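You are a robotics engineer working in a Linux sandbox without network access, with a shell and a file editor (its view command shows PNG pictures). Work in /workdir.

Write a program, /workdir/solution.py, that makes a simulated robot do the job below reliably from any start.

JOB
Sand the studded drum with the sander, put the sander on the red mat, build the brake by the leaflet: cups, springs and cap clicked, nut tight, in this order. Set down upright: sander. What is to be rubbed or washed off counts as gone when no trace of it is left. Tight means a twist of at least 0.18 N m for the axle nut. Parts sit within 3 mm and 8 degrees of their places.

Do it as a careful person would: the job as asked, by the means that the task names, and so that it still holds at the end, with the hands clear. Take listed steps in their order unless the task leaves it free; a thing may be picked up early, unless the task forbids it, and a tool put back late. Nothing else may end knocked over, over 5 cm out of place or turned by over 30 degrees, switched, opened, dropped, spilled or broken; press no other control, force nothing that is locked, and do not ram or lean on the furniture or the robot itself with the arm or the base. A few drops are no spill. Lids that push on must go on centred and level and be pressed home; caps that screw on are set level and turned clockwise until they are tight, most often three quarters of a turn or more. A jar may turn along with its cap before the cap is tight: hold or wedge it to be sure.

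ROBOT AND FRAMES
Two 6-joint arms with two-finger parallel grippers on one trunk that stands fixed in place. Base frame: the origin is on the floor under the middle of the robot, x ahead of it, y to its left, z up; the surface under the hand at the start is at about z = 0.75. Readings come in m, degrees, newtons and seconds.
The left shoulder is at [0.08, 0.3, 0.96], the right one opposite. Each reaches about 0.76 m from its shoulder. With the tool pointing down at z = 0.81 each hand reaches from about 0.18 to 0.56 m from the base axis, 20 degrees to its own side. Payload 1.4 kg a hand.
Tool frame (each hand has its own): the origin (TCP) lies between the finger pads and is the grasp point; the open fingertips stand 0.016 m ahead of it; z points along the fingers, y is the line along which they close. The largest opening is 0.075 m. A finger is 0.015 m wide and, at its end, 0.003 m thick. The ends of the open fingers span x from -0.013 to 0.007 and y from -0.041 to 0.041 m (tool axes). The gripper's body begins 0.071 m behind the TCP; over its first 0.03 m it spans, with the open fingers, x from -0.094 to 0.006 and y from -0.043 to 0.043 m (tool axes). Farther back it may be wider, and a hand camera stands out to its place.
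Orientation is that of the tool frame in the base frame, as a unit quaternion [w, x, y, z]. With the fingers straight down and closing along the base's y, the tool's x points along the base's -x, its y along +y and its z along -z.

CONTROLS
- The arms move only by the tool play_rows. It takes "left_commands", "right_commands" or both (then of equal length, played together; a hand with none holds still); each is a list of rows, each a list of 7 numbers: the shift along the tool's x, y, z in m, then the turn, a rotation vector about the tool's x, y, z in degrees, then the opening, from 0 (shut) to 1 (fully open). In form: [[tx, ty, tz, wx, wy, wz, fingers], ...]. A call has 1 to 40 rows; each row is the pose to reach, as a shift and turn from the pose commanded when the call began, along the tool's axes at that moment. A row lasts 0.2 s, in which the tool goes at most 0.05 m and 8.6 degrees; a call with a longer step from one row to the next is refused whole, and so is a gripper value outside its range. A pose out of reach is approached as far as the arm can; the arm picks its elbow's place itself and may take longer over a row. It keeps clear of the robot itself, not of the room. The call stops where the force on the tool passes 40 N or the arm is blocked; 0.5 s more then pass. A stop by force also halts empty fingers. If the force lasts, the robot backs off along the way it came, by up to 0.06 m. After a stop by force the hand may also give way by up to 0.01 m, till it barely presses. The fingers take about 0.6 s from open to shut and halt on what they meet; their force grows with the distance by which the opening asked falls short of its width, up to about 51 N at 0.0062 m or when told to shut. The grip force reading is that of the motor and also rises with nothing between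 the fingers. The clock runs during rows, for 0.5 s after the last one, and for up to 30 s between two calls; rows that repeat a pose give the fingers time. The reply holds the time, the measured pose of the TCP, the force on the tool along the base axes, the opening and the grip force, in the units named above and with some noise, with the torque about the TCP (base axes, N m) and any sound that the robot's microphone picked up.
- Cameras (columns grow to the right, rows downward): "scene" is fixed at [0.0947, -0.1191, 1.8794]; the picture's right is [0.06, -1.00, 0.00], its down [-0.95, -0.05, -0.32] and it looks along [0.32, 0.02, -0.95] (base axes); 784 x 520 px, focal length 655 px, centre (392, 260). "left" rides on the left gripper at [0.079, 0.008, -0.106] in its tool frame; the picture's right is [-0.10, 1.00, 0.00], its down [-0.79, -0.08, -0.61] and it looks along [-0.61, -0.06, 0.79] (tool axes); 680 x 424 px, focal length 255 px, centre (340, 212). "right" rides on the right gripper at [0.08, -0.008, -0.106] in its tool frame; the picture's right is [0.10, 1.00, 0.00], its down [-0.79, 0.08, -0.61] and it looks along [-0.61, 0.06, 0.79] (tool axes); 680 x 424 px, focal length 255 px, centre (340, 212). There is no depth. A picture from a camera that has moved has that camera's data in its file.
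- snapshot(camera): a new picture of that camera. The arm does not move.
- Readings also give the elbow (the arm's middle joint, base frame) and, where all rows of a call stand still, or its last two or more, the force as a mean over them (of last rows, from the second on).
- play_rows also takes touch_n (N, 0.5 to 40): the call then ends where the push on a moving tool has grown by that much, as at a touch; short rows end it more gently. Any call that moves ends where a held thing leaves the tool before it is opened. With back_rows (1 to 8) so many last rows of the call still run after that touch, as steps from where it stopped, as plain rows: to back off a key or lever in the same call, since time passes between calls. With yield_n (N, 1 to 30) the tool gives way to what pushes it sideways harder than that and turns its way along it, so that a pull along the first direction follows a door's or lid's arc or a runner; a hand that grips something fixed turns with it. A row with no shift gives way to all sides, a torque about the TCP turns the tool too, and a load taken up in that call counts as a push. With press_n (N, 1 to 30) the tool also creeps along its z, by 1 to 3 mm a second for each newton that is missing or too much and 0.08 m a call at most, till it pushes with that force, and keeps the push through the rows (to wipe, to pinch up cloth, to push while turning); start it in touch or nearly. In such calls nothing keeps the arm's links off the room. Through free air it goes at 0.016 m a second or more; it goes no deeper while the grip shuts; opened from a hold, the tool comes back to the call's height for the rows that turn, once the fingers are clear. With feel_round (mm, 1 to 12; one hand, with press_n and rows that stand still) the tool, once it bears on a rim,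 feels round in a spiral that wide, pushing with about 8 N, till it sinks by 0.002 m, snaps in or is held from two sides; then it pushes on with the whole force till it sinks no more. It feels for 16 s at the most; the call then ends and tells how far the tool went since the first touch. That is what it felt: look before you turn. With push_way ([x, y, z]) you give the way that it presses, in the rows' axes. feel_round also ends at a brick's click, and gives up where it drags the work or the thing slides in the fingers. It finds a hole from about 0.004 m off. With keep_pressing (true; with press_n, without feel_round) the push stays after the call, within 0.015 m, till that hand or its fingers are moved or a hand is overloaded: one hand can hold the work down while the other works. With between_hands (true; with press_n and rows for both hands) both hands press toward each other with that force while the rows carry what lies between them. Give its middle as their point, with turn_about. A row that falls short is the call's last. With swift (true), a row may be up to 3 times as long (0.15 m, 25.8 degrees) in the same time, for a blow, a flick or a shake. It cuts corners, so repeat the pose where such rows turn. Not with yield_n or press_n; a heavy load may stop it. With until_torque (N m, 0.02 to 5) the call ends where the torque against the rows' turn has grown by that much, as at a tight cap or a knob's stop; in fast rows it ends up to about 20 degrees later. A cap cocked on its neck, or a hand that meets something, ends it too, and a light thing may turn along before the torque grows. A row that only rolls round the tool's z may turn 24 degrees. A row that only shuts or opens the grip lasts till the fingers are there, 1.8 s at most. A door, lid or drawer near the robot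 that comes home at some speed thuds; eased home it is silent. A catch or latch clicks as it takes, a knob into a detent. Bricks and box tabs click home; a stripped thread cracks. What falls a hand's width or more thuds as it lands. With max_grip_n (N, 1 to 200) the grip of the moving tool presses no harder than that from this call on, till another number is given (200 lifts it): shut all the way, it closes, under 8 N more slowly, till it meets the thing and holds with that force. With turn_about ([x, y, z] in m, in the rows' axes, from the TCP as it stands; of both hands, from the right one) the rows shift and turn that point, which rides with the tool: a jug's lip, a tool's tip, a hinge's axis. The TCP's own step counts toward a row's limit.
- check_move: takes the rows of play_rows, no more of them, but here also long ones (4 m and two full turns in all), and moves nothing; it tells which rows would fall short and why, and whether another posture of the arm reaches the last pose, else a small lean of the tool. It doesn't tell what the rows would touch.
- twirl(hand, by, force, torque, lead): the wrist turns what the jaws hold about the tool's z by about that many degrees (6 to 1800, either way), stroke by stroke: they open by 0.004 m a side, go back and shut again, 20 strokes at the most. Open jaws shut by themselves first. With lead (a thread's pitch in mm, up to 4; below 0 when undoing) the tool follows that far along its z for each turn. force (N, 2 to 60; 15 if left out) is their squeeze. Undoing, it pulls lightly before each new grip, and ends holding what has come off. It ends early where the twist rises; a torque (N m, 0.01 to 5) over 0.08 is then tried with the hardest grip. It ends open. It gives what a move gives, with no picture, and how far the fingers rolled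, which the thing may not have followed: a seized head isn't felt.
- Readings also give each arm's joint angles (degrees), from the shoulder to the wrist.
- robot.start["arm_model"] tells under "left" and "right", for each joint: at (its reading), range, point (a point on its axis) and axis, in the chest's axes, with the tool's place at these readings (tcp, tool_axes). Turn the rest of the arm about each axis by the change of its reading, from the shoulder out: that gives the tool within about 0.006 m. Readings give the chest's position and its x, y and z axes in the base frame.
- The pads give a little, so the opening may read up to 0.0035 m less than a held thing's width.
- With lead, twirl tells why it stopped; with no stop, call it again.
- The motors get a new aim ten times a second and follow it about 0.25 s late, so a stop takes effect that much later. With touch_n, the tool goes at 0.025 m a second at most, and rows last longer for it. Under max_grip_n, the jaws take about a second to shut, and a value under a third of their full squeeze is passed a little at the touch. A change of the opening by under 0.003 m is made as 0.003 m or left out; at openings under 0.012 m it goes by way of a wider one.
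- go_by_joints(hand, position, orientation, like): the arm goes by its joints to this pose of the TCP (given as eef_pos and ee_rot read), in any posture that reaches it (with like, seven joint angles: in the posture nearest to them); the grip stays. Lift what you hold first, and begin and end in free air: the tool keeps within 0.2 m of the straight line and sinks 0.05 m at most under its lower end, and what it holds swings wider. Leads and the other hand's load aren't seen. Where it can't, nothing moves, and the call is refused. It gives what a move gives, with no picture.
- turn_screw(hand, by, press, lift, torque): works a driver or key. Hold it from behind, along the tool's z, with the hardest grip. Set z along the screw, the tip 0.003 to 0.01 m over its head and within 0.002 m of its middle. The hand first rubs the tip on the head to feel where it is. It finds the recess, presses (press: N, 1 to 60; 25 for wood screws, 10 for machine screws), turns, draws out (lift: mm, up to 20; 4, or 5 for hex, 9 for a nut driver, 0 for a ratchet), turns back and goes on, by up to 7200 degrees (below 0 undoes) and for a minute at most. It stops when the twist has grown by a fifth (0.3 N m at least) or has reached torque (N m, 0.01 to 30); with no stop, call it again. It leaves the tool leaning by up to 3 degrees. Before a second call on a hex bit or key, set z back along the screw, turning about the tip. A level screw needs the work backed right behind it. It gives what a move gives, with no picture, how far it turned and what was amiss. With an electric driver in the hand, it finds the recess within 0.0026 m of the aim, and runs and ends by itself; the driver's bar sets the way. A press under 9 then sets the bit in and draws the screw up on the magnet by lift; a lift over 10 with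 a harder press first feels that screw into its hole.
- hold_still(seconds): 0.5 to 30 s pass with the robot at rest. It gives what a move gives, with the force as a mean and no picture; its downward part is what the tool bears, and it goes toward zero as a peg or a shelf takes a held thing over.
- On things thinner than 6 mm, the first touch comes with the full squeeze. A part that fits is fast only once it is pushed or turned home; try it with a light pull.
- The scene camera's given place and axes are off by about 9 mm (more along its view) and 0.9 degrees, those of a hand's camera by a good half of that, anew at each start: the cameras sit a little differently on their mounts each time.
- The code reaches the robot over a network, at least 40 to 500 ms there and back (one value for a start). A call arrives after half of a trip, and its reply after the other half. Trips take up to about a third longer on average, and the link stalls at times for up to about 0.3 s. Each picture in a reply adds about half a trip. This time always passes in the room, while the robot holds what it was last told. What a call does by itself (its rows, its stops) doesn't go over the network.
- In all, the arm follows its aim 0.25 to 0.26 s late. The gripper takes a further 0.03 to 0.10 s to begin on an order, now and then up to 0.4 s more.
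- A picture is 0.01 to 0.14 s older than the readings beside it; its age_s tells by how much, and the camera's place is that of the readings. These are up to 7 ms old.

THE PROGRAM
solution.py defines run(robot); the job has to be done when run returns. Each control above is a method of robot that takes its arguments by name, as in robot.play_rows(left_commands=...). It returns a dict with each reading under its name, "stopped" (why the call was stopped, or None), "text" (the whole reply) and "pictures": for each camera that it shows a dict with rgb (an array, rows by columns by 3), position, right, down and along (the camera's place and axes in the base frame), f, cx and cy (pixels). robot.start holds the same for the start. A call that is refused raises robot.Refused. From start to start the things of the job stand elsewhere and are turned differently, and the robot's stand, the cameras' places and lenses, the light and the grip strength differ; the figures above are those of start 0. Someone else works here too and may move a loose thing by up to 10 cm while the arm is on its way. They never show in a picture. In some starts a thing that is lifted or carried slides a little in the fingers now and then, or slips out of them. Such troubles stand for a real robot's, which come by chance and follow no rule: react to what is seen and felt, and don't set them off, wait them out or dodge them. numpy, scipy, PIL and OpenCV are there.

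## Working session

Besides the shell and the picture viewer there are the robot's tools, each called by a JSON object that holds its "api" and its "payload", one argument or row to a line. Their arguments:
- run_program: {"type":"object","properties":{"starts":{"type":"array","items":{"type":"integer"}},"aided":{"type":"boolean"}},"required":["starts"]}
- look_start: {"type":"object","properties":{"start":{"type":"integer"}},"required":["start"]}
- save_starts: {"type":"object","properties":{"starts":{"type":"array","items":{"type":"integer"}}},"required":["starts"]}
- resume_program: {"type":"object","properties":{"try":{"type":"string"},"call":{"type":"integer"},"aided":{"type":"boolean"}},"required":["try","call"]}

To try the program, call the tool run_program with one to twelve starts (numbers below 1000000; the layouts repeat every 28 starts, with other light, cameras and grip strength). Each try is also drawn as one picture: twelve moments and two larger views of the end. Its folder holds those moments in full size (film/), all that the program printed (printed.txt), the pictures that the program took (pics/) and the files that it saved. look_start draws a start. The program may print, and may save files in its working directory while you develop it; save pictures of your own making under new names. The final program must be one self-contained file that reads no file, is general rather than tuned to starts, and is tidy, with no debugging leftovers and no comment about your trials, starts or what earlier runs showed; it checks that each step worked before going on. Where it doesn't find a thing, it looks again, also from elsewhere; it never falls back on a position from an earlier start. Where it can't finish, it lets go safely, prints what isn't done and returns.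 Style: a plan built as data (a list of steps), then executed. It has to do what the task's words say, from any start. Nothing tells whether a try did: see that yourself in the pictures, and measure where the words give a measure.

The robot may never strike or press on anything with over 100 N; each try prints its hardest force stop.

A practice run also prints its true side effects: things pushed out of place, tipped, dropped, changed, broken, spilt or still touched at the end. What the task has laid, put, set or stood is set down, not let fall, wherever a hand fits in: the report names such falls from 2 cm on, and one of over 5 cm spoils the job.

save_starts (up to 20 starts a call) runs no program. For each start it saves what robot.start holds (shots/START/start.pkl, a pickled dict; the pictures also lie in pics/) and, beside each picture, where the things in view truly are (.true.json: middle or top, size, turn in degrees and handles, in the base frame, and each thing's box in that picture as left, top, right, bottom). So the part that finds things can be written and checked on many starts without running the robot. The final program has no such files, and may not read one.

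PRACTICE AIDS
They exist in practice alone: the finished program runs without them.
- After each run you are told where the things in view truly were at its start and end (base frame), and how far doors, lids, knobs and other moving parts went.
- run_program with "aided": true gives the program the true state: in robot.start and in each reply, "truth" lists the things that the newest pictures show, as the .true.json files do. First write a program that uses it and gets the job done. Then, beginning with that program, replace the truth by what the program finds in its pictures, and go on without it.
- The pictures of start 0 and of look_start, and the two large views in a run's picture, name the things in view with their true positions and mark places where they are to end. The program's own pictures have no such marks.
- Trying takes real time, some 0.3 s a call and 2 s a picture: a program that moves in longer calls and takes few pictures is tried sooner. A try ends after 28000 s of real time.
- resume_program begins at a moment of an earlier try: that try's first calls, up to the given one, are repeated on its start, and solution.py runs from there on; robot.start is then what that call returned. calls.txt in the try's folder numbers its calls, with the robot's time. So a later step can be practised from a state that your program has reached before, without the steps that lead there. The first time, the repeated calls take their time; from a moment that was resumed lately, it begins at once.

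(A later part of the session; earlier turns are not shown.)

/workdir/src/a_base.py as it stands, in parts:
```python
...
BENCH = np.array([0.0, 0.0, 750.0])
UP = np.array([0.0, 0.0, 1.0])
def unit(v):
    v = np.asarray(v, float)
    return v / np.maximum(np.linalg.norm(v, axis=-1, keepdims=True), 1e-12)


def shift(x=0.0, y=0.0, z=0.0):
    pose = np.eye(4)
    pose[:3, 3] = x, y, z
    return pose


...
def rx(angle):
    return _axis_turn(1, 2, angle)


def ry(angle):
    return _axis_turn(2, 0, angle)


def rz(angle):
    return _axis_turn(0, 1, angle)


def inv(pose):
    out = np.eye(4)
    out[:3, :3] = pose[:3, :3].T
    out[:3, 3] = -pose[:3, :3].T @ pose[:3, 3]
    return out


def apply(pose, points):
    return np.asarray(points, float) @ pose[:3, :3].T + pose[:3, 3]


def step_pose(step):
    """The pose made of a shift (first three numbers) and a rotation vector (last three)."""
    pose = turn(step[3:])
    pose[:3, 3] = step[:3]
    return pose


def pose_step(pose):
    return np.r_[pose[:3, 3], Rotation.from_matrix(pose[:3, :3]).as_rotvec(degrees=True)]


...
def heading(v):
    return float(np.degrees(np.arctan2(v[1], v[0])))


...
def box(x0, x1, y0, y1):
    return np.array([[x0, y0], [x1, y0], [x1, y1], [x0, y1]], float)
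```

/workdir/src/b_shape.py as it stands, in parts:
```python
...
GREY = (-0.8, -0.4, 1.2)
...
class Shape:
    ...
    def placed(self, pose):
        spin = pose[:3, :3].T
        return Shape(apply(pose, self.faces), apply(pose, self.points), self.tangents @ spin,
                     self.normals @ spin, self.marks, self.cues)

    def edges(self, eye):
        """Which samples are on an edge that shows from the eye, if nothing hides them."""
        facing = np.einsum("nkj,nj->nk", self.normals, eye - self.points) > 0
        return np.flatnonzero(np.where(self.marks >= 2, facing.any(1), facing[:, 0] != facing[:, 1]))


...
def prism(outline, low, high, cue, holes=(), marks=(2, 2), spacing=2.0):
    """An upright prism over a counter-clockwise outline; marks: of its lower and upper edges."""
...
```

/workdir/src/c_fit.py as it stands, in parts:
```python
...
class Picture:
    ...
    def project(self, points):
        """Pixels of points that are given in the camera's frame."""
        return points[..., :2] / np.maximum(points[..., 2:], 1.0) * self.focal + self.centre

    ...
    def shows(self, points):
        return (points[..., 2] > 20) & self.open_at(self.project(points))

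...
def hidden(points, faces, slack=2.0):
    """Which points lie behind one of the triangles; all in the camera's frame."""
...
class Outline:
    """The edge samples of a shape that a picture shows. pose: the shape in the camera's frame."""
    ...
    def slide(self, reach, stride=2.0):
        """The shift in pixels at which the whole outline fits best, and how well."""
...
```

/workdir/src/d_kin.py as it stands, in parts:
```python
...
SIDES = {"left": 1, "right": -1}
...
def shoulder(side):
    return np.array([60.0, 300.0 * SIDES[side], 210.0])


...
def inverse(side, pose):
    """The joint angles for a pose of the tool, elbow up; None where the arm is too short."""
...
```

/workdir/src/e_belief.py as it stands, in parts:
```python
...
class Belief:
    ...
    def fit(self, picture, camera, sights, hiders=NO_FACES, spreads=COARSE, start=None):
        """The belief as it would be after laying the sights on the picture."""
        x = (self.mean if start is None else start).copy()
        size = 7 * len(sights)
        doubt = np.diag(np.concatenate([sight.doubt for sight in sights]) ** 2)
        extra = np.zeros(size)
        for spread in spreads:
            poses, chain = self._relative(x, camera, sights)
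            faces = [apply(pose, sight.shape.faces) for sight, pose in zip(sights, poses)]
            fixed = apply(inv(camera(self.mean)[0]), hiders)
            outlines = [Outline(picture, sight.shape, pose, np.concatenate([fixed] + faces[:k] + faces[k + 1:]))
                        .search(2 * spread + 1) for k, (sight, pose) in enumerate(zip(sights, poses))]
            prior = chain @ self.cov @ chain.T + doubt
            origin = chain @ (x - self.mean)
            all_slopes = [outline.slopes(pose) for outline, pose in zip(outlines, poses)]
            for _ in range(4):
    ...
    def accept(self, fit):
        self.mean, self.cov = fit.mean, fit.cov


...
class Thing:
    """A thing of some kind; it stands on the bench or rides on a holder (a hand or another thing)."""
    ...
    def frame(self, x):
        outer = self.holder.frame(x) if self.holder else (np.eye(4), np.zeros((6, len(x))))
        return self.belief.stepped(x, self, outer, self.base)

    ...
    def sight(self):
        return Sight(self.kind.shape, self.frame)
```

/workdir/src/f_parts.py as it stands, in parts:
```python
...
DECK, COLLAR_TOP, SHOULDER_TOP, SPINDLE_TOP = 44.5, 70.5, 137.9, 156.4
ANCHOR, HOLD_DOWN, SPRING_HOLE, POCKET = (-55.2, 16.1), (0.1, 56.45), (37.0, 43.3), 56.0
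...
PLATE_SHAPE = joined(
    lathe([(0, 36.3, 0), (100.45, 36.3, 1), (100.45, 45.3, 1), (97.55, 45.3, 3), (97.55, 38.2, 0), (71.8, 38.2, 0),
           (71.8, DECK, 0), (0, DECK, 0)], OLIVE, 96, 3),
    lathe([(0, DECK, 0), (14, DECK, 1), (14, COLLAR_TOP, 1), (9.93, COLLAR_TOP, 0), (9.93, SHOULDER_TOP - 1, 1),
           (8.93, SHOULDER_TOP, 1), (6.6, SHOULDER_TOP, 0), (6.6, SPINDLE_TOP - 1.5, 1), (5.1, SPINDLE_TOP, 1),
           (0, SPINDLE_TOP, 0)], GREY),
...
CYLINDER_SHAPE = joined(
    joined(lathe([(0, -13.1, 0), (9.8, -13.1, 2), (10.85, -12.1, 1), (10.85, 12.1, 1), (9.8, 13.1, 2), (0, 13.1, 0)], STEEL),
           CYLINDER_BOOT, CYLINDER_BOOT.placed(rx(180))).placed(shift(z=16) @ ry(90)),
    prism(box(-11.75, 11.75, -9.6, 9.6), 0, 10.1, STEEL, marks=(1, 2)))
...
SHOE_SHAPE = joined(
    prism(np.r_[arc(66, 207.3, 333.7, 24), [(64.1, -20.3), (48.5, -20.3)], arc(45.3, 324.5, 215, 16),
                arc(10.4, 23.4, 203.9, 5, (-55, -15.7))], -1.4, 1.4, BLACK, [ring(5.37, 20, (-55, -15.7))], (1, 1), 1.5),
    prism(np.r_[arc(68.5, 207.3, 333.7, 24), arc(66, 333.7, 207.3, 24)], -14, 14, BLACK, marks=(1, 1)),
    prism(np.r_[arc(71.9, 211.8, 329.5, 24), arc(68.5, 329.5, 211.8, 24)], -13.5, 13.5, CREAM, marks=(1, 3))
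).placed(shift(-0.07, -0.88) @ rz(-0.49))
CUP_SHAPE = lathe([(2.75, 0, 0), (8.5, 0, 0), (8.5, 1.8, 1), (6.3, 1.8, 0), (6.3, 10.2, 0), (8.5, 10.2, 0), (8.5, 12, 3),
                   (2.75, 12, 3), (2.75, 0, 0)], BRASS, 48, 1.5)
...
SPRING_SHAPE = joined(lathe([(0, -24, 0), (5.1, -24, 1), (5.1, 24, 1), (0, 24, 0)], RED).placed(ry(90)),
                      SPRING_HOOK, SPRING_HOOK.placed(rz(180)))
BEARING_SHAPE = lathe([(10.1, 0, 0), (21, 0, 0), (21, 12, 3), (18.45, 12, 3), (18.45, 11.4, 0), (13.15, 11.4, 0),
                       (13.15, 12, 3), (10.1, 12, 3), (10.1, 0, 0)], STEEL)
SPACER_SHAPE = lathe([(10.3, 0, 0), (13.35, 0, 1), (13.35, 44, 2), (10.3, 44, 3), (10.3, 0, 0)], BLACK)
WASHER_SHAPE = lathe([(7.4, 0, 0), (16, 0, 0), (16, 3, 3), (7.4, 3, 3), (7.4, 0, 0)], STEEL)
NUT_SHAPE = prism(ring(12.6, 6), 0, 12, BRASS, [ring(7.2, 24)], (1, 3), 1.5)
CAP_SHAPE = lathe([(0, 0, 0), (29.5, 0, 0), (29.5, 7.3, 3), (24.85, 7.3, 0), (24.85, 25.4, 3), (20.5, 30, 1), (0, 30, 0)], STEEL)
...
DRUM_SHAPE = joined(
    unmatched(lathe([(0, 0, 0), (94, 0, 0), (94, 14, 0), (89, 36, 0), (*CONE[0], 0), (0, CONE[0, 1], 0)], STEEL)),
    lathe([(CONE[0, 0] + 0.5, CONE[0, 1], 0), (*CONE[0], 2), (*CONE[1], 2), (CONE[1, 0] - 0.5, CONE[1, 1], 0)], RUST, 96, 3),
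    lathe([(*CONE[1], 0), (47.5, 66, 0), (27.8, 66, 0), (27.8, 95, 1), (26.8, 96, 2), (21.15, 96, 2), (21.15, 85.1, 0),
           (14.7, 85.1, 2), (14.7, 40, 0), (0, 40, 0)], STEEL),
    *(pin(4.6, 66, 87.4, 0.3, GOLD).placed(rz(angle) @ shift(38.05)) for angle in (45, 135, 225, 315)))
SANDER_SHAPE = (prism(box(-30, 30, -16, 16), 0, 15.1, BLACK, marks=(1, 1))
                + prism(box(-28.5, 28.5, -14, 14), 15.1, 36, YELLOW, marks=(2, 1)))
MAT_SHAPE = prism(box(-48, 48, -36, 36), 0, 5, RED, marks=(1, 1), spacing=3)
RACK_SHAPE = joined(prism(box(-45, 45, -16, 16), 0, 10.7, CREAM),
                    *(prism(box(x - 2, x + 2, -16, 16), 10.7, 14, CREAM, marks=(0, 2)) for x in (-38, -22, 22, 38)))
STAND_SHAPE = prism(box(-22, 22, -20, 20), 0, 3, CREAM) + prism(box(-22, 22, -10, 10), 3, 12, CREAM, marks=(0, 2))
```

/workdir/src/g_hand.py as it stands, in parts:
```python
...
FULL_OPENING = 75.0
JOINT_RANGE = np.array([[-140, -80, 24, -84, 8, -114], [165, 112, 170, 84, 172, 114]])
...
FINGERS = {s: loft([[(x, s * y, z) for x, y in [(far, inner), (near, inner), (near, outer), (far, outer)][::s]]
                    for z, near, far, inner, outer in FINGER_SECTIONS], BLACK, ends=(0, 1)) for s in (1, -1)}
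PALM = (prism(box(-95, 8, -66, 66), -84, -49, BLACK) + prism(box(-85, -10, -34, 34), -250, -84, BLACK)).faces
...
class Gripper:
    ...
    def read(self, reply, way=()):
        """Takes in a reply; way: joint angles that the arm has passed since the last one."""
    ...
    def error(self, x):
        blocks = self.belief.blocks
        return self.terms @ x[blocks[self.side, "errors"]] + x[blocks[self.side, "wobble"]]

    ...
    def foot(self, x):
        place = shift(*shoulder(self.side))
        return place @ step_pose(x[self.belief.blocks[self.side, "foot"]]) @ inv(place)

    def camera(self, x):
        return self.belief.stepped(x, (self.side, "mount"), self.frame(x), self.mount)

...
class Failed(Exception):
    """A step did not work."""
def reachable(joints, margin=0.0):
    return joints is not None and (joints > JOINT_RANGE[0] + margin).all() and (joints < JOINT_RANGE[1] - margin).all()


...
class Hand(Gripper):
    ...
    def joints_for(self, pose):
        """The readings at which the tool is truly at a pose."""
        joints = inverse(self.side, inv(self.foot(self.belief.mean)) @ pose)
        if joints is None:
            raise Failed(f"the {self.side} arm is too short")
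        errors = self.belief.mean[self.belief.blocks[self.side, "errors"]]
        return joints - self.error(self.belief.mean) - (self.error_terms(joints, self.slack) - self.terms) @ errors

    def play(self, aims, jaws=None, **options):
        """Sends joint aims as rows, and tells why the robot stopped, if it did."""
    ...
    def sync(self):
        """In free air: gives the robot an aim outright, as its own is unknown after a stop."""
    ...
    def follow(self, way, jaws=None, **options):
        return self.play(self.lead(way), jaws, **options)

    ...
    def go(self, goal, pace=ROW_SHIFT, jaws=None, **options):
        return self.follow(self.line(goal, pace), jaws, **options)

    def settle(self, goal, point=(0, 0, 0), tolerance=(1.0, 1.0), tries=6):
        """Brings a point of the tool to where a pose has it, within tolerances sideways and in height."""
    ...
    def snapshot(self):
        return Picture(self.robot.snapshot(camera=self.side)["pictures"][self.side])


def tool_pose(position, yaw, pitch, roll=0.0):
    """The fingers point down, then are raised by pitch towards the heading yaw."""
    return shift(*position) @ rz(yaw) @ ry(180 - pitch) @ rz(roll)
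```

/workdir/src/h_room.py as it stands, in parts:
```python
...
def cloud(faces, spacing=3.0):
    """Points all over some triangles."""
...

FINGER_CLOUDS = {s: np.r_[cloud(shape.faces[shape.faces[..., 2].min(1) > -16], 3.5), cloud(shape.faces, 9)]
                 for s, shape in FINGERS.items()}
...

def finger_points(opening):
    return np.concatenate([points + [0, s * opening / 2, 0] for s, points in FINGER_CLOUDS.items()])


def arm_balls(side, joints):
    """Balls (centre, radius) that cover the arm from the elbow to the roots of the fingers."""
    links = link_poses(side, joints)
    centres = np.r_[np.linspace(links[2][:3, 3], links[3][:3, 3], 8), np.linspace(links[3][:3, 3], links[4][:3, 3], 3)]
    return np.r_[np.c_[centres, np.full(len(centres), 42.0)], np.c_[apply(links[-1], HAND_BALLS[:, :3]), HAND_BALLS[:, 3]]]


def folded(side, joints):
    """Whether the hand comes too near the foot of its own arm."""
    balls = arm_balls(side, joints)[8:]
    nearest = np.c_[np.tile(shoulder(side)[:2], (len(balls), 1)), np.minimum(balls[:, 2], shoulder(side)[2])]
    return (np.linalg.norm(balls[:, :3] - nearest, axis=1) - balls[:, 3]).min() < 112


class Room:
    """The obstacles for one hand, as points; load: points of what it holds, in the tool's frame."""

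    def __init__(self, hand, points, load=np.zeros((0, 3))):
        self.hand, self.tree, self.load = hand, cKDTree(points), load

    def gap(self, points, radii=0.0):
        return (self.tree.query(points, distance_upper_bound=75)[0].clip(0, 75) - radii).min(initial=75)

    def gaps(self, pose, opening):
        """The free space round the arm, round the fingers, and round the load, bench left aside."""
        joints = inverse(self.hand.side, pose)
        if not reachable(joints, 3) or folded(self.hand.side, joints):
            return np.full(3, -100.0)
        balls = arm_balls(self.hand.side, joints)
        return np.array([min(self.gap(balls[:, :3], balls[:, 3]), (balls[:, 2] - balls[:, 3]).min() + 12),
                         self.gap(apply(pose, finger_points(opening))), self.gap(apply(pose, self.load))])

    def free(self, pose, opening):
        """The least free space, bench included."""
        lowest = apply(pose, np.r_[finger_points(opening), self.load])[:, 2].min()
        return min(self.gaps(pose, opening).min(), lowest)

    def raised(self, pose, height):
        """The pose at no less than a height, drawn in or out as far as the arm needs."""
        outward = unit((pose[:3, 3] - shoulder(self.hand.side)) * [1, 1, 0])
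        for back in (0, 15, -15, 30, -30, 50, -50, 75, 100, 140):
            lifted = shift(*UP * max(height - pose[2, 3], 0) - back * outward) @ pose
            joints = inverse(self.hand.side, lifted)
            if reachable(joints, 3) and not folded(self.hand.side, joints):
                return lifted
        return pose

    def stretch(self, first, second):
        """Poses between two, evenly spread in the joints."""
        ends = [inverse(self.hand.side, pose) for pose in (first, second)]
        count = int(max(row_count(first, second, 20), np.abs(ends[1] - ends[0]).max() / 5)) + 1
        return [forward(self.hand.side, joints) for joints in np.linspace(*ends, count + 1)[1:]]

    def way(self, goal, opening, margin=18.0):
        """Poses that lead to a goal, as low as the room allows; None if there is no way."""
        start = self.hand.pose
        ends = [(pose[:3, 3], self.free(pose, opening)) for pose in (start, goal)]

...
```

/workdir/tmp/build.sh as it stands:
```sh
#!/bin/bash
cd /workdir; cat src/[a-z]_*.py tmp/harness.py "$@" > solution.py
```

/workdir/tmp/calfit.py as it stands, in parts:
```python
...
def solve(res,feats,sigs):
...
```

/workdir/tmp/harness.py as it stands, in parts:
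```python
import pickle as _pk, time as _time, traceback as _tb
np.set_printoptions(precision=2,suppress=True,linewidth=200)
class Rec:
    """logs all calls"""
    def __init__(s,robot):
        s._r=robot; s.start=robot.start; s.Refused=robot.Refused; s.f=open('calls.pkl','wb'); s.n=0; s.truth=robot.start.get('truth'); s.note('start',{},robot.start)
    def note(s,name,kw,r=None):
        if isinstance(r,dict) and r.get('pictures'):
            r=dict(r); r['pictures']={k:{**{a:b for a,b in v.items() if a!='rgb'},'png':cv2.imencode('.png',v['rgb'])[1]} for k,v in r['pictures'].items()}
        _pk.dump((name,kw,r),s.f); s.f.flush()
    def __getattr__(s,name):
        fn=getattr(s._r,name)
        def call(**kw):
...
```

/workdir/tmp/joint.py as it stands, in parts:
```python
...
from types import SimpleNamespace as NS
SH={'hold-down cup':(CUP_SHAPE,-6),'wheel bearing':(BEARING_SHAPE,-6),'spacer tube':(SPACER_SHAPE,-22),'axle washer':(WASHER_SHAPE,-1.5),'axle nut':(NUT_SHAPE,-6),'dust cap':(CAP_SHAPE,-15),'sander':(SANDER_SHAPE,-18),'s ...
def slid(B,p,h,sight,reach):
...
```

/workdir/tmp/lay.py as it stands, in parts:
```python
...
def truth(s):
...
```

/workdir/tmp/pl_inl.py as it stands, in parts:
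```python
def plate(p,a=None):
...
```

```bash
cd /workdir; export OMP_NUM_THREADS=1; python - <<'E'
s=open('src/h_room.py').read()
a=s.index('FINGER_CLOUDS ='); b=s.index('def finger_points')
s=s[:a]+'''FINGER_CLOUDS = {s: np.r_[cloud(shape.faces[shape.faces[..., 2].min(1) > -4], 2.2), cloud(shape.faces, 7)]
                 for s, shape in FINGERS.items()}
HAND_BALLS = np.array([(x, y, -86, 15) for x in np.linspace(-81, -7, 6) for y in np.linspace(-30, 30, 5)]
                      + [(x, y, -62, 9) for x in np.linspace(-72, -3, 6) for y in (-25, 25)]
                      + [(-44, y, z, 38) for y, z in ((-12, -115), (12, -115), (0, -140), (0, -166))]
                      + [(x, 0, -114, 14) for x in (10, 30, 50)] + [(84, y, -112, 24) for y in (-8, 8)], float)


'''+s[b:]
a=s.index('class Room:'); b=s.index('    def raised(')
s=s[:a]+'''class Room:
    """The obstacles for one hand, as points; load: points of what it holds, in the tool's frame."""

    def __init__(self, hand, points, load=np.zeros((0, 3))):
        self.hand, self.load = hand, load
        self.tree = cKDTree(points, balanced_tree=False, compact_nodes=True)

    def gap(self, points, radii=0.0, far=20.0):
        bound = far + np.max(radii)
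        return (self.tree.query(points, eps=0.05, distance_upper_bound=bound)[0].clip(0, bound) - radii).min(initial=far)

    def joints(self, pose):
        """The joint angles for a pose, or None if the arm cannot take it."""
        joints = inverse(self.hand.side, inv(self.hand.foot(self.hand.belief.mean)) @ pose)
        if reachable(joints, 2) and reachable(joints - self.hand.error(self.hand.belief.mean), 2):
            return None if folded(self.hand.side, joints) else joints

    def arm_gap(self, pose):
        joints = self.joints(pose)
        if joints is None:
            return -100.0
        balls = arm_balls(self.hand.side, joints)
        return min(self.gap(balls[:, :3], balls[:, 3]), (balls[:, 2] - balls[:, 3]).min() + 8)

    def finger_gap(self, pose, opening, far=20.0):
        return self.gap(apply(pose, finger_points(opening)), far=far)

    def free(self, pose, opening):
        """The least free space round the arm, the fingers and the load."""
        gap = self.arm_gap(pose)
        if gap < 0:
            return gap
        points = apply(pose, np.r_[finger_points(opening)[::3], self.load])
        return min(gap, self.gap(points), points[:, 2].min())

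'''+s[b:]
s=s.replace('''            joints = inverse(self.hand.side, lifted)
            if reachable(joints, 3) and not folded(self.hand.side, joints):
''','''            if self.joints(lifted) is not None:
''')
open('src/h_room.py','w').write(s)
E
cat > src/i_kinds.py <<'E'
# ---------------------------------------------------------------------------------------------
# Kinds of things, and the ways to take hold of them.
# ---------------------------------------------------------------------------------------------


@dataclass(eq=False)
class Grasp:
    pose: np.ndarray    # of the tool, in the thing's frame
    width: float
    cost: float = 0.0

    @property
    def approach(self):
        """The way back from the grasp, in the thing's frame: as upright as the jaws allow."""
        closing = self.pose[:3, 1]
        return unit(UP - closing * closing[2])


def pinch(floor, pitch, depth=11.0):
    """The tool at a pitch, gripping the z axis `depth` ahead of the TCP, with the fingertips down to floor."""
    pose = ry(180 - pitch) @ shift(z=-depth)
    return shift(z=floor - apply(pose, FINGERS[1].faces)[..., 2].min()) @ pose


PITCHES = (0, 10, 20, 28, 35, 42, 48, 54)


def upright_grasps(width, floor, depth=11.0):
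    return [Grasp(pinch(floor, pitch, depth), width) for pitch in PITCHES]


def spins(count):
    return [rz(360 * k / count) for k in range(count)]


@dataclass(eq=False)
class Kind:
    name: str
    shape: Shape
    turns: list = field(default_factory=lambda: [np.eye(4)])   # under which it looks the same
    grasps: list = ()
    weight: float = 0.0

    @functools.cached_property
    def points(self):
        return cloud(self.shape.faces, 1.6 if np.ptp(self.shape.faces) < 150 else 2.2)

    @functools.cached_property
    def middle(self):
        return (self.points.min(0) + self.points.max(0)) / 2


def shoe_grasps(face):
    """Across the rim and lining; face: -1 for the shoe that lies turned over."""
    return [Grasp(rz(angle) @ shift(y=-69.8) @ rx(90 - 90 * face) @ rz(way) @ pinch(3.6, pitch), 6.0, abs(angle) / 40)
            for angle in (-26, -13, 13, 26) for way in (0, 180) for pitch in PITCHES]


PLATE = Kind("plate", PLATE_SHAPE)
RACK = Kind("rack", RACK_SHAPE, spins(2))
STAND = Kind("stand", STAND_SHAPE, spins(2))
MAT = Kind("red mat", MAT_SHAPE, spins(2))
SANDER = Kind("sander", SANDER_SHAPE, spins(2), [Grasp(pinch(17, pitch, 6), 28) for pitch in PITCHES])
CYLINDER = Kind("wheel cylinder", CYLINDER_SHAPE, spins(2),
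                [Grasp(shift(z=16) @ rx(tilt) @ pinch(-8, pitch, 9), 21.7, abs(tilt) / 40)
                 for tilt in (0, -12, 12, -24, 24, -35, 35) for pitch in PITCHES])
RIGHT_SHOE = Kind("right shoe", SHOE_SHAPE, grasps=shoe_grasps(1))
LEFT_SHOE = Kind("left shoe", SHOE_SHAPE.placed(rx(180)),
                 grasps=[Grasp(rx(180) @ grasp.pose, grasp.width, grasp.cost) for grasp in shoe_grasps(-1)])
CUP = Kind("cup", CUP_SHAPE, spins(24),
           [Grasp(shift(x) @ pinch(floor, pitch), 17, abs(x) / 4 + floor / 4)
            for floor in (2.5, 5) for x in (0, 3) for pitch in PITCHES])
SPRING = Kind("spring", SPRING_SHAPE, spins(2),
              [Grasp(shift(x) @ rx(tilt) @ pinch(-3.6, pitch, 12), 10.2, abs(x) / 30 + abs(tilt) / 40)
               for x in (0, -14, 14) for tilt in (0, -15, 15) for pitch in PITCHES])
BEARING = Kind("bearing", BEARING_SHAPE, spins(24), upright_grasps(42, 2.5))
SPACER = Kind("spacer", SPACER_SHAPE, spins(24), upright_grasps(26.7, 20, 6))
DRUM = Kind("drum", DRUM_SHAPE, spins(4), upright_grasps(55.6, 71, 5))
WASHER = Kind("washer", WASHER_SHAPE, spins(24), upright_grasps(32, -3))
NUT = Kind("nut", NUT_SHAPE, spins(6), upright_grasps(21.8, 2.5))
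CAP = Kind("cap", CAP_SHAPE, spins(24), upright_grasps(49.7, 10, 8))


E
cat > src/j_cell.py <<'E'
# ---------------------------------------------------------------------------------------------
# The cell: both hands and all known things; looking, travelling, taking and letting go.
# ---------------------------------------------------------------------------------------------

LEAFLET = cloud(prism(box(150, 260, -230, 230), 0, 270, GREY).faces, 8)


@dataclass
class Hold:
    """A way to take a thing: with which hand, by which grasp, and after which of its turns."""
    cost: float
    hand: Hand
    grasp: Grasp
    turn: np.ndarray


def strain(joints):
    """The cost of a posture: near the arm's full stretch, near a joint's end, or far twisted."""
    room = np.minimum(joints - JOINT_RANGE[0], JOINT_RANGE[1] - joints)
    return (np.clip(1 - room / [20, 20, 35, 20, 20, 15], 0, 1) ** 2).sum() * 3 + abs(joints[4] - 90) / 90 + abs(joints[5]) / 150


class Cell:
    def __init__(self, robot):
        self.robot, self.belief = robot, Belief()
        self.hands = [Hand(robot, self.belief, side) for side in SIDES]
        self.things, self.plate = [], None

    def add(self, kind, pose, sigma):
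        self.things.append(Thing(self.belief, kind, pose, sigma))
        return self.things[-1]

    def other(self, hand):
        return self.hands[1 - self.hands.index(hand)]

    def room(self, hand, without=()):
        points = [apply(thing.pose, thing.kind.points) for thing in self.things
                  if thing not in without and not isinstance(thing.holder, Hand)]
        points.append(apply(self.plate.pose, LEAFLET) if self.plate else np.zeros((1, 3)))
        held = hand.held
        load = apply(inv(hand.pose) @ held.pose, held.kind.points[::len(held.kind.points) // 250 + 1]) if held else np.zeros((0, 3))
        return Room(hand, np.concatenate(points), load)

    def travel(self, hand, goal, jaws=None, pace=1):
        """Goes to a pose by a free way."""
        opening = hand.opening if jaws is None else max(jaws, hand.opening)
        way = self.room(hand).way(goal, opening)
        if way is None:
            raise Failed(f"no free way for the {hand.side} hand")
        joints = [hand.joints_for(pose) for pose in way]
        trouble = hand.follow(joints + joints[-1:], jaws)
        if trouble:
            raise Failed(f"the {hand.side} hand was stopped: {trouble}")

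    def park(self, hand):
        s = SIDES[hand.side]
        self.travel(hand, tool_pose([250, s * 560, 230], s * 55, 10))

    def slid(self, picture, camera, sight, reach):
        """The unknowns, changed so that a sight lies where its whole outline fits best."""
        belief = self.belief
        (pose,), chain = belief.relative(belief.mean, camera, [sight])
        outline = Outline(picture, sight.shape, pose)
        slopes = outline.slopes(pose) @ chain
        linked = slopes @ belief.cov
        return belief.mean + linked.T @ np.linalg.solve(linked @ slopes.T + 30 * np.eye(len(slopes)),
                                                        outline.across @ outline.slide(reach)[0])

    def look(self, hand, things, reach=0, picture=None):
        """Takes a picture and sharpens the belief by it; tells whether the things were where they are thought to be."""
        picture = picture or hand.snapshot()
        eye = inv(hand.eye)
        near = [thing for thing in self.things if thing not in things
                and picture.shows(apply(eye @ thing.pose, thing.kind.points[::40])).any()]
        hiders = np.concatenate([apply(hand.pose, PALM)] + [apply(thing.pose, thing.kind.shape.faces) for thing in near])
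        start = self.slid(picture, hand.camera, things[0].sight, reach) if reach else None
        fit = self.belief.fit(picture, hand.camera, [thing.sight for thing in things] + hand.sights, hiders, start=start)
        good = fit.surprise < 8 and all(score > 0.42 or count < 15 for score, count in zip(fit.scores, fit.counts))
        if good:
            self.belief.accept(fit)
        DEBUG(self, hand, picture, things, fit, good)
        return good

    def pose_cost(self, room, pose, grasp, back, spare):
        """What speaks against the tool's being at a pose and coming to it from back; infinite if it cannot."""
        joints = room.joints(pose)
        if joints is None or room.joints(shift(*back) @ pose) is None:
            return np.inf
        arm = room.arm_gap(pose)
        if arm < 3:
            return np.inf
        fingers = min(room.finger_gap(shift(*back * share) @ pose, min(grasp.width + spare, FULL_OPENING), 6) for share in (0, 0.3))
        if fingers < 1.4 or apply(pose, finger_points(grasp.width + spare))[:, 2].min() < 0.8:
            return np.inf
        return strain(joints) + 2 * max(1 - arm / 15, 0) + 2 * max(1 - fingers / 5, 0)

    def best_pose(self, room, poses, grasp, spare):
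        """The least cost, and its index, of holding a thing by a grasp at one of several poses."""
        joints = [room.joints(pose @ grasp.pose) for pose in poses]
        best = (np.inf, None)
        for bound, k in sorted((strain(angles), k) for k, angles in enumerate(joints) if angles is not None):
            if bound < best[0]:
                cost = self.pose_cost(room, poses[k] @ grasp.pose, grasp, poses[k][:3, :3] @ grasp.approach * 35, spare)
                best = min(best, (cost, k), key=lambda pair: pair[0])
        return best

    def holds(self, thing, goals, grasps=None):
        """All ways to take a thing where it is and bring it to one of some poses, best first."""
        found = []
        for hand in self.hands:
            room = self.room(hand, [thing])
            for grasp in grasps or thing.kind.grasps:
                take, k = self.best_pose(room, [thing.pose @ turn for turn in thing.kind.turns], grasp, 14)
                if take < np.inf:
                    put, j = self.best_pose(room, goals, grasp, 3)
                    if put < np.inf:
                        found.append((Hold(take + 1.5 * put + grasp.cost, hand, grasp, thing.kind.turns[k]), j))
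        return sorted(found, key=lambda pair: pair[0].cost)

    def take(self, thing, hold):
        hand, grasp = hold.hand, hold.grasp
        thing.base = thing.base @ hold.turn
        jaws = min(grasp.width + 14, FULL_OPENING)

        def at(back):
            return thing.pose @ shift(*grasp.approach * back) @ grasp.pose

        self.travel(hand, at(50), min(jaws + 20, FULL_OPENING))
        if not self.look(hand, [thing], 24):
            raise Failed(f"the {thing.kind.name} is not where it was")
        hand.go(at(24), 12, jaws)
        self.look(hand, [thing])
        hand.settle(at(22), (0, 0, 11), (2.5, 4), 3)
        hand.go(at(0), 6)
        hand.settle(at(0), (0, 0, 11), (1.8, 1.2))
        off = pose_step(inv(hand.pose) @ at(0))
        hand.play([hand.aim], 0)
        LOG("took", thing.kind.name, hand.side, "off", off, "opening", hand.opening, hand.force)
        if not -5 < hand.opening - grasp.width < 3:
            raise Failed(f"the {thing.kind.name} is not in the hand")
        hand.held = thing
        thing.put(step_pose(off * [1, 0, 1, 0, 1, 0]) @ inv(grasp.pose), [1.0, 0.4, 1.0, 1.0, 1.5, 1.0], hand)
        hand.weight, hand.bears = thing.kind.weight, apply(thing.base, thing.kind.middle)
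        hand.go(shift(z=35) @ hand.pose, 12)
        self.look(hand, [thing])

    def let_go(self, hand, holder=None, spare=8.0, sigma=(1, 1, 0.5, 1, 1, 1.5)):
        thing, pose = hand.held, hand.held.pose
        hand.weight, hand.push = 0.0, np.zeros(3)
        hand.follow([hand.joints])
        hand.play([hand.aim], hand.opening + spare)
        hand.held = None
        thing.put(inv(holder.pose) @ pose if holder else pose, sigma, holder)


E
sed -i 's/_relative/relative/g' src/e_belief.py tmp/*.py
cat >> tmp/harness.py <<'E'
_DBG=dict(n=0,robot=None,pics=True)
def LOG(*a):
    print(f"[{_DBG['robot'].n}]",*[f'{x:.1f}' if isinstance(x,float) else x.round(1) if isinstance(x,np.ndarray) else x for x in a],file=_DBG['log'],flush=True)
def DEBUG(cell,hand,pic,things,fit,good):
    n=_DBG['robot'].n
    LOG('look',hand.side[0],*[f'{t.kind.name}:{s:.2f}/{c}' for t,s,c in zip(things,fit.scores,fit.counts)],f'f{min(fit.scores[-2:]):.2f} s{fit.surprise:.1f}','' if good else 'BAD')
    eye=inv(hand.camera(fit.mean)[0]); items=[(s.shape,eye@s.frame(fit.mean)[0]) for s in [t.sight for t in things]+hand.sights]
    faces=np.concatenate([apply(p,s.faces) for s,p in items]); px=[]
    for s,p in items[:-2]:
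        P=apply(p,s.points[s.edges(inv(p)[:3,3])]); P=P[P[:,2]>10]; px.append(pic.project(P[~hidden(P,faces,2.5)]))
    _DBG['robot'].note('overlay',dict(n=n,px=px,good=good,side=hand.side,names=[t.kind.name for t in things]))
def start_dev(robot):
    robot=Rec(robot); _DBG['robot']=robot; _DBG['log']=open('log.txt','w'); return robot
def truth_pose(t):
    key='centre' if 'centre' in t else 'top'; p=np.array(t[key])*1000-BENCH; n=t['name']; T=shift(p[0],p[1],0)@rz(t['yaw'])
    if n=='relined shoe':
        T=shift(z=14)@T@rx(t['tilt'])@rz(90)@shift(.8,39,0)
        return (LEFT_SHOE,T@rx(180)) if t['tilt']>90 else (RIGHT_SHOE,T)
    if n=='return spring': return SPRING,(shift(z=16.2)@T if t['tilt']<30 else shift(z=5.3)@T@shift(y=-3.8)@rx(72))
    K={'hold-down cup':CUP,'wheel bearing':BEARING,'spacer tube':SPACER,'axle washer':WASHER,'axle nut':NUT,'dust cap':CAP,'sander':SANDER,'studded drum':DRUM,'wheel cylinder':CYLINDER,'red mat':MAT}.get(n)
    return K,(shift(z=12)@T if K is WASHER else T)
def save_state(cell,name):
    r=cell.robot
    for h in cell.hands: h.robot=None
    cell.robot=None
    class P(_pk.Pickler):
        def persistent_id(s,o):
            if isinstance(o,Kind): return ('K',next(k for k,v in globals().items() if v is o and k.isupper()))
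            if isinstance(o,type) and o.__name__ in globals() and globals()[o.__name__] is o and o.__module__==Kind.__module__: return ('K',o.__name__)
    with open(f'state_{r.n+_DBG["n"]}.pkl','wb') as f: P(f).dump(cell)
    cell.robot=r
    for h in cell.hands: h.robot=r
    LOG('saved',name,r.n+_DBG['n'])
def load_state(robot,path):
    class U(_pk.Unpickler):
        def persistent_load(s,p): return globals()[p[1]]
    cell=U(open(path,'rb')).load(); cell.robot=robot
    for h in cell.hands: h.robot=robot
    return cell
def aided_cell(robot):
    cell=Cell(robot); T={}
    def upd():
        for t in robot.truth: T.setdefault((t['name'],tuple(t.get('centre',t.get('top')))),t)
    upd()
    for h in cell.hands: h.go(shift(z=110)@h.pose); h.sync(); cell.park(h)
    robot.snapshot(camera='scene'); upd()
    for t in T.values():
        K,P=truth_pose(t)
        if K: cell.add(K,P,[6,6,.3,.01,.01,2] if K is not SPRING else [6,6,.4,3,3,2])
    W=next(t for t in cell.things if t.kind is WASHER).pose@rz(90); W[2,3]=0
    cell.add(STAND,W,[3,3,.1,.01,.01,1]); cell.add(RACK,W@shift(250,235),[4,4,.2,.01,.01,1])
    cell.plate=P=cell.add(PLATE,W@shift(180,35),[3,3,.7,.01,.01,.3])
    for h in cell.hands:
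        az=heading(P.pose[:3,3]-shoulder(h.side)); n=0
        for yaw,pitch,side,dist in [(0,15,0,150),(30,25,20,130),(-30,25,-20,130),(0,35,0,110),(0,0,0,130)]:
            g=tool_pose([0,0,0],az+yaw,pitch)@rx(side); g[:3,3]=P.pose[:3,3]+[0,0,70]-g[:3,:3]@[25,0,dist]
            if cell.room(h).free(g,75)<18: continue
            cell.travel(h,g); p=h.snapshot()
            if not n: cell.belief.accept(cell.belief.fit(p,h.camera,h.sights,apply(h.pose,PALM),(8,5,3,2,1.3,.9,.7)))
            n+=cell.look(h,[P],50 if n<3 else 0,p)
        cell.park(h)
    return cell
E
cat > tmp/run7.py <<'E'
def run(robot):
    robot=start_dev(robot); cell=aided_cell(robot); save_state(cell,'cal')
    P=cell.plate
    G={CYLINDER:[shift(POCKET,0,DECK)@rz(a) for a in (90,-90)],RIGHT_SHOE:[shift(z=DECK+14)],LEFT_SHOE:[shift(z=DECK+14)]}
    for K,goals in G.items():
        th=next(t for t in cell.things if t.kind is K); t=_time.time()
        hs=cell.holds(th,[P.pose@g for g in goals]); LOG(K.name,len(hs),_time.time()-t,[(round(h.cost,1),h.hand.side,K.grasps.index(h.grasp),j) for h,j in hs[:4]])
E
tmp/build.sh tmp/run7.py
```

```text
(no output)
```

{"api": "run_program", "payload": {
  "starts": [7],
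  "aided": true
}}

```text
start 7: the program crashed; ended at 2 s after 2 calls; force stops 0; side effects: none; picture: runs/014_start7/film.png
truly, at the start (base frame, m): sander middle [0.37, -0.052, 0.768], turned -5.0 degrees; studded drum middle [0.547, -0.283, 0.798], turned -92.0 degrees; red mat top [0.36, -0.27, 0.755], turned -90.0 degrees; wheel cylinder middle [0.516, 0.245, 0.763], turned 56.0 degrees; relined shoe middle [0.45, 0.443, 0.764], turned 104.0 degrees; wheel bearing middle [0.601, 0.178, 0.756], turned 94.0 degrees; relined shoe middle [0.415, 0.173, 0.764], turned 165.0 degrees; wheel bearing middle [0.323, 0.175, 0.756], turned 84.0 degrees; spacer tube middle [0.652, -0.104, 0.772], turned 76.0 degrees; axle washer middle [0.365, 0.035, 0.763], turned -90.0 degrees; hold-down cup middle [0.354, 0.423, 0.756], turned -5.0 degrees; hold-down cup middle [0.321, 0.264, 0.756], turned 78.0 degrees; return spring middle [0.585, 0.27, 0.762], turned -90.0 degrees; return spring middle [0.645, 0.27, 0.762], turned -90.0 degrees; axle nut middle [0.525, -0.121, 0.756], turned 42.0 degrees; dust cap middle [0.713, 0.447, 0.765], turned 67.0 degrees
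truly, at the end (base frame, m): sander middle [0.37, -0.052, 0.768], turned -5.0 degrees; studded drum middle [0.547, -0.283, 0.798], turned -92.0 degrees; red mat top [0.36, -0.27, 0.755], turned -90.0 degrees; wheel cylinder middle [0.516, 0.245, 0.763], turned 56.0 degrees; relined shoe middle [0.45, 0.443, 0.764], turned 104.0 degrees; wheel bearing middle [0.601, 0.178, 0.756], turned 94.0 degrees; relined shoe middle [0.415, 0.173, 0.764], turned 165.0 degrees; wheel bearing middle [0.323, 0.175, 0.756], turned 84.0 degrees; spacer tube middle [0.652, -0.104, 0.772], turned 76.0 degrees; axle washer middle [0.365, 0.035, 0.763], turned -90.0 degrees; hold-down cup middle [0.354, 0.423, 0.756], turned -5.0 degrees; hold-down cup middle [0.321, 0.264, 0.756], turned 78.0 degrees; return spring middle [0.585, 0.27, 0.762], turned -90.0 degrees; return spring middle [0.645, 0.27, 0.762], turned -90.0 degrees; axle nut middle [0.525, -0.121, 0.756], turned 42.0 degrees; dust cap middle [0.713, 0.447, 0.765], turned 67.0 degrees
Traceback (most recent call last):
  File "solution.py", line 1317, in run
    robot=start_dev(robot); cell=aided_cell(robot); save_state(cell,'cal')
                                 ~~~~~~~~~~^^^^^^^
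  File "solution.py", line 1298, in aided_cell
    for h in cell.hands: h.go(shift(z=110)@h.pose); h.sync(); cell.park(h)
                                                              ~~~~~~~~~^^^
  File "solution.py", line 1135, in park
    self.travel(hand, tool_pose([250, s * 560, 230], s * 55, 10))
    ~~~~~~~~~~~^^^^^^^^^^^^^^^^^^^^^^^^^^^^^^^^^^^^^^^^^^^^^^^^^^
  File "solution.py", line 1127, in travel
    raise Failed(f"no free way for the {hand.side} hand")
<run_path>.Failed: no free way for the left hand
```

```bash
cd /workdir; d=$(ls -d runs/* | tail -1); ls $d; cat $d/log.txt; tail -3 $d/calls.txt
```

```text
calls.pkl
calls.txt
film
film.png
log.txt
pics
printed.txt
solution.py
1 1.5 s play_rows
2 2.4 s go_by_joints
```

```bash
cd /workdir; export OMP_NUM_THREADS=1; sed -i 's/tool_pose(\[250, s \* 560, 230\], s \* 55, 10)/tool_pose([260, s * 580, 220], s * 55, 28)/' src/j_cell.py; python - <<'E'
import sys; sys.path.insert(0,'tmp')
from tools import *
print(inverse('left',tool_pose([250,560,230],55,10)),inverse('left',tool_pose([260,580,220],55,28)),inverse('left',tool_pose([400,300,245],0,0)))
E
tmp/build.sh tmp/run7.py; sed -i 's/h.go(shift(z=110)@h.pose); h.sync(); cell.park(h)/h.go(shift(z=50)@h.pose@ry(-15)); h.sync(); cell.park(h)/' tmp/harness.py;  tmp/build.sh tmp/run7.py
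```

```text
[-53.89  11.22  91.33  67.46  90.19   1.09] [-54.39  -0.29 108.86  43.43  90.28   0.54] [-0.   25.7  69.52 84.77 90.   -0.  ]
```

{"api": "run_program", "payload": {
  "starts": [7],
  "aided": true
}}

```text
start 7: the program ran to its end; ended at 57 s after 21 calls; force stops 0; side effects: none; picture: runs/015_start7/film.png
truly, at the start (base frame, m): sander middle [0.37, -0.052, 0.768], turned -5.0 degrees; studded drum middle [0.547, -0.283, 0.798], turned -92.0 degrees; red mat top [0.36, -0.27, 0.755], turned -90.0 degrees; wheel cylinder middle [0.516, 0.245, 0.763], turned 56.0 degrees; relined shoe middle [0.45, 0.443, 0.764], turned 104.0 degrees; wheel bearing middle [0.601, 0.178, 0.756], turned 94.0 degrees; relined shoe middle [0.415, 0.173, 0.764], turned 165.0 degrees; wheel bearing middle [0.323, 0.175, 0.756], turned 84.0 degrees; spacer tube middle [0.652, -0.104, 0.772], turned 76.0 degrees; axle washer middle [0.365, 0.035, 0.763], turned -90.0 degrees; hold-down cup middle [0.354, 0.423, 0.756], turned -5.0 degrees; hold-down cup middle [0.321, 0.264, 0.756], turned 78.0 degrees; return spring middle [0.585, 0.27, 0.762], turned -90.0 degrees; return spring middle [0.645, 0.27, 0.762], turned -90.0 degrees; axle nut middle [0.525, -0.121, 0.756], turned 42.0 degrees; dust cap middle [0.713, 0.447, 0.765], turned 67.0 degrees
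truly, at the end (base frame, m): sander middle [0.37, -0.052, 0.768], turned -5.0 degrees; studded drum middle [0.547, -0.283, 0.798], turned -92.0 degrees; red mat top [0.36, -0.27, 0.755], turned -90.0 degrees; wheel cylinder middle [0.516, 0.245, 0.763], turned 56.0 degrees; relined shoe middle [0.45, 0.443, 0.764], turned 104.0 degrees; wheel bearing middle [0.601, 0.178, 0.756], turned 94.0 degrees; relined shoe middle [0.415, 0.173, 0.764], turned 165.0 degrees; wheel bearing middle [0.323, 0.175, 0.756], turned 84.0 degrees; spacer tube middle [0.652, -0.104, 0.772], turned 76.0 degrees; axle washer middle [0.365, 0.035, 0.763], turned -90.0 degrees; hold-down cup middle [0.354, 0.423, 0.756], turned -5.0 degrees; hold-down cup middle [0.321, 0.264, 0.756], turned 78.0 degrees; return spring middle [0.585, 0.27, 0.762], turned -90.0 degrees; return spring middle [0.645, 0.27, 0.762], turned -90.0 degrees; axle nut middle [0.525, -0.121, 0.756], turned 42.0 degrees; dust cap middle [0.713, 0.447, 0.765], turned 67.0 degrees
```

```bash
cd /workdir; d=$(ls -d runs/* | tail -1); ls $d; cat $d/log.txt; tail -3 $d/calls.txt
```

```text
calls.pkl
calls.txt
film
film.png
log.txt
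pics
printed.txt
solution.py
state_21.pkl
[9] look l plate:0.62/630 f0.82 s1.8 
[11] look l plate:0.65/669 f0.80 s1.2 
[13] look l plate:0.66/677 f0.82 s1.8 
[16] look r plate:0.66/678 f0.74 s2.6 
[18] look r plate:0.68/674 f0.83 s1.7 
[20] look r plate:0.70/683 f0.82 s1.8 
[21] saved cal 21
[21] wheel cylinder 0 0.2 []
[21] right shoe 7 0.2 [(np.float64(2.3), 'left', 37, 0), (np.float64(2.6), 'left', 36, 0), (np.float64(2.8), 'left', 38, 0), (np.float64(3.2), 'left', 19, 0)]
[21] left shoe 26 0.2 [(np.float64(0.6), 'left', 34, 0), (np.float64(0.7), 'left', 35, 0), (np.float64(0.7), 'left', 36, 0), (np.float64(0.8), 'left', 37, 0)]
19 48.4 s play_rows
20 48.6 s snapshot
21 57.0 s play_rows
```

```bash
cd /workdir; export OMP_NUM_THREADS=1; cat > tmp/off.py <<'E'
from tools import *
exec(open('tmp/harness.py').read(),globals())
from types import SimpleNamespace as NS
from lay import truth
import re
def offline(s):
    d=pickle.load(open(f'shots/{s}/start.pkl','rb')); cell=Cell(NS(start=d))
    for t in truth(s):
        K,P=truth_pose(t)
        if K: cell.add(K,P,[6,6,.3,.01,.01,2])
    W=next(t for t in cell.things if t.kind is WASHER).pose@rz(90); W[2,3]=0
    cell.add(STAND,W,[3]*6); cell.add(RACK,W@shift(250,235),[4]*6); cell.plate=cell.add(PLATE,W@shift(180,35),[1]*6)
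    return cell
E
cat > tmp/feas.py <<'E'
from off import *
Z=DECK+14
SEQ=[(CYLINDER,[shift(POCKET,0,DECK)@rz(a) for a in (90,-90)]),(RIGHT_SHOE,[shift(z=Z)]),(LEFT_SHOE,[shift(z=Z)]),
 *[(CUP,[shift(HOLD_DOWN[0],s*HOLD_DOWN[1],Z+1.4)@r for r in spins(24)]) for s in (-1,1)],
 *[(SPRING,[shift(s*37,0,Z+7.8)@rz(a) for a in (90,-90)]) for s in (1,-1)],
 (BEARING,[shift(z=COLLAR_TOP)@r for r in spins(24)]),(SPACER,[shift(z=COLLAR_TOP+12)@r for r in spins(24)]),(DRUM,[shift(z=41.5)@r for r in spins(24)]),(NUT,[shift(z=141)@r for r in spins(24)])]
seen=set()
for s in range(28):
    cell=offline(s); P=cell.plate; key=tuple(P.pose[:2,3].round())
    if key in seen: continue
    seen.add(key); o=[]
    cell.things=[t for t in cell.things if t.kind in (PLATE,RACK,STAND)]
    for K,goals in SEQ:
        r=[]
        for h in cell.hands:
            room=cell.room(h); c=[(cell.best_pose(room,[P.pose@g for g in goals],g,3)[0]+g.cost,i) for i,g in enumerate(K.grasps)]
            r.append(f'{min(c)[0]:.1f}'.replace('inf','-'))
        o.append(K.name[:3]+' '+'/'.join(r)); cell.add(K,P.pose@goals[0],[1]*6)
    print(s,*map(int,key),*o,flush=True)
E
time python tmp/feas.py
```

```text
0 545 20 whe -/- rig 0.6/0.5 lef 0.4/0.7 cup -/3.9 cup 3.6/- spr -/- spr 0.9/0.8 bea 0.0/0.0 spa 0.0/0.0 dru 0.0/0.0 nut 0.0/0.0
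1 545 70 whe -/- rig 0.6/0.6 lef 0.4/0.8 cup -/4.4 cup 3.2/- spr -/- spr 0.9/0.9 bea 0.1/0.1 spa 0.1/0.1 dru 0.1/0.1 nut 0.1/0.1
2 445 120 whe 0.9/0.7 rig 0.5/0.7 lef 0.3/0.9 cup 7.5/2.9 cup 3.0/- spr -/- spr 0.9/0.6 bea 0.1/0.0 spa 0.0/0.0 dru 0.0/0.0 nut 0.0/0.0
3 495 220 whe 1.1/- rig 0.4/0.9 lef 0.4/- cup 4.4/- cup 3.1/- spr -/- spr 1.1/1.2 bea 0.1/0.1 spa 0.0/0.3 dru 0.0/0.4 nut 0.0/0.5
4 595 120 whe -/- rig 0.5/0.7 lef 0.3/- cup -/- cup -/- spr -/- spr 1.0/1.6 bea 0.1/0.2 spa 0.0/0.5 dru 0.0/0.6 nut 0.0/0.7
6 495 120 whe 1.0/- rig 0.5/0.7 lef 0.3/0.9 cup -/3.6 cup 3.0/- spr -/- spr 0.9/0.8 bea 0.1/0.0 spa 0.1/0.0 dru 0.1/0.0 nut 0.1/0.0
8 495 20 whe 0.9/0.9 rig 0.6/0.5 lef 0.5/0.7 cup -/2.9 cup 2.9/- spr -/- spr 0.8/0.7 bea 0.0/0.1 spa 0.0/0.1 dru 0.0/0.1 nut 0.0/0.1
10 495 70 whe 0.9/1.2 rig 0.6/0.6 lef 0.4/0.8 cup -/3.1 cup 3.0/- spr -/- spr 0.9/0.7 bea 0.0/0.1 spa 0.0/0.1 dru 0.0/0.1 nut 0.0/0.1
14 545 120 whe -/- rig 0.5/0.6 lef 0.3/1.0 cup -/5.2 cup 3.1/- spr -/- spr 1.0/0.9 bea 0.1/0.1 spa 0.1/0.1 dru 0.1/0.1 nut 0.1/0.1
17 545 -30 whe -/- rig 0.7/0.4 lef 0.5/0.6 cup -/3.4 cup 4.0/- spr -/- spr 0.8/0.8 bea 0.1/0.0 spa 0.1/0.0 dru 0.1/0.0 nut 0.1/0.0
18 495 170 whe 1.0/- rig 0.4/0.7 lef 0.4/1.3 cup 6.0/4.1 cup 3.1/- spr -/- spr 1.0/0.8 bea 0.0/0.0 spa 0.0/0.0 dru 0.0/0.0 nut 0.0/0.0
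20 495 -80 whe 1.5/0.9 rig 0.8/0.4 lef 0.6/0.5 cup -/3.0 cup 3.2/- spr -/- spr 0.7/0.8 bea 0.1/0.0 spa 0.1/0.0 dru 0.1/0.0 nut 0.1/0.0
22 442 399 whe 0.9/- rig 0.5/- lef 0.4/- cup -/- cup 3.0/- spr -/- spr 0.8/- bea 0.0/- spa 0.0/- dru 0.0/- nut 0.0/-
25 545 170 whe -/- rig 0.4/0.8 lef 0.4/- cup -/- cup 3.1/- spr -/- spr 1.0/1.3 bea 0.0/0.0 spa 0.0/0.2 dru 0.0/0.2 nut 0.0/0.3
real	1m20.352s
user	1m19.923s
sys	0m0.156s
```

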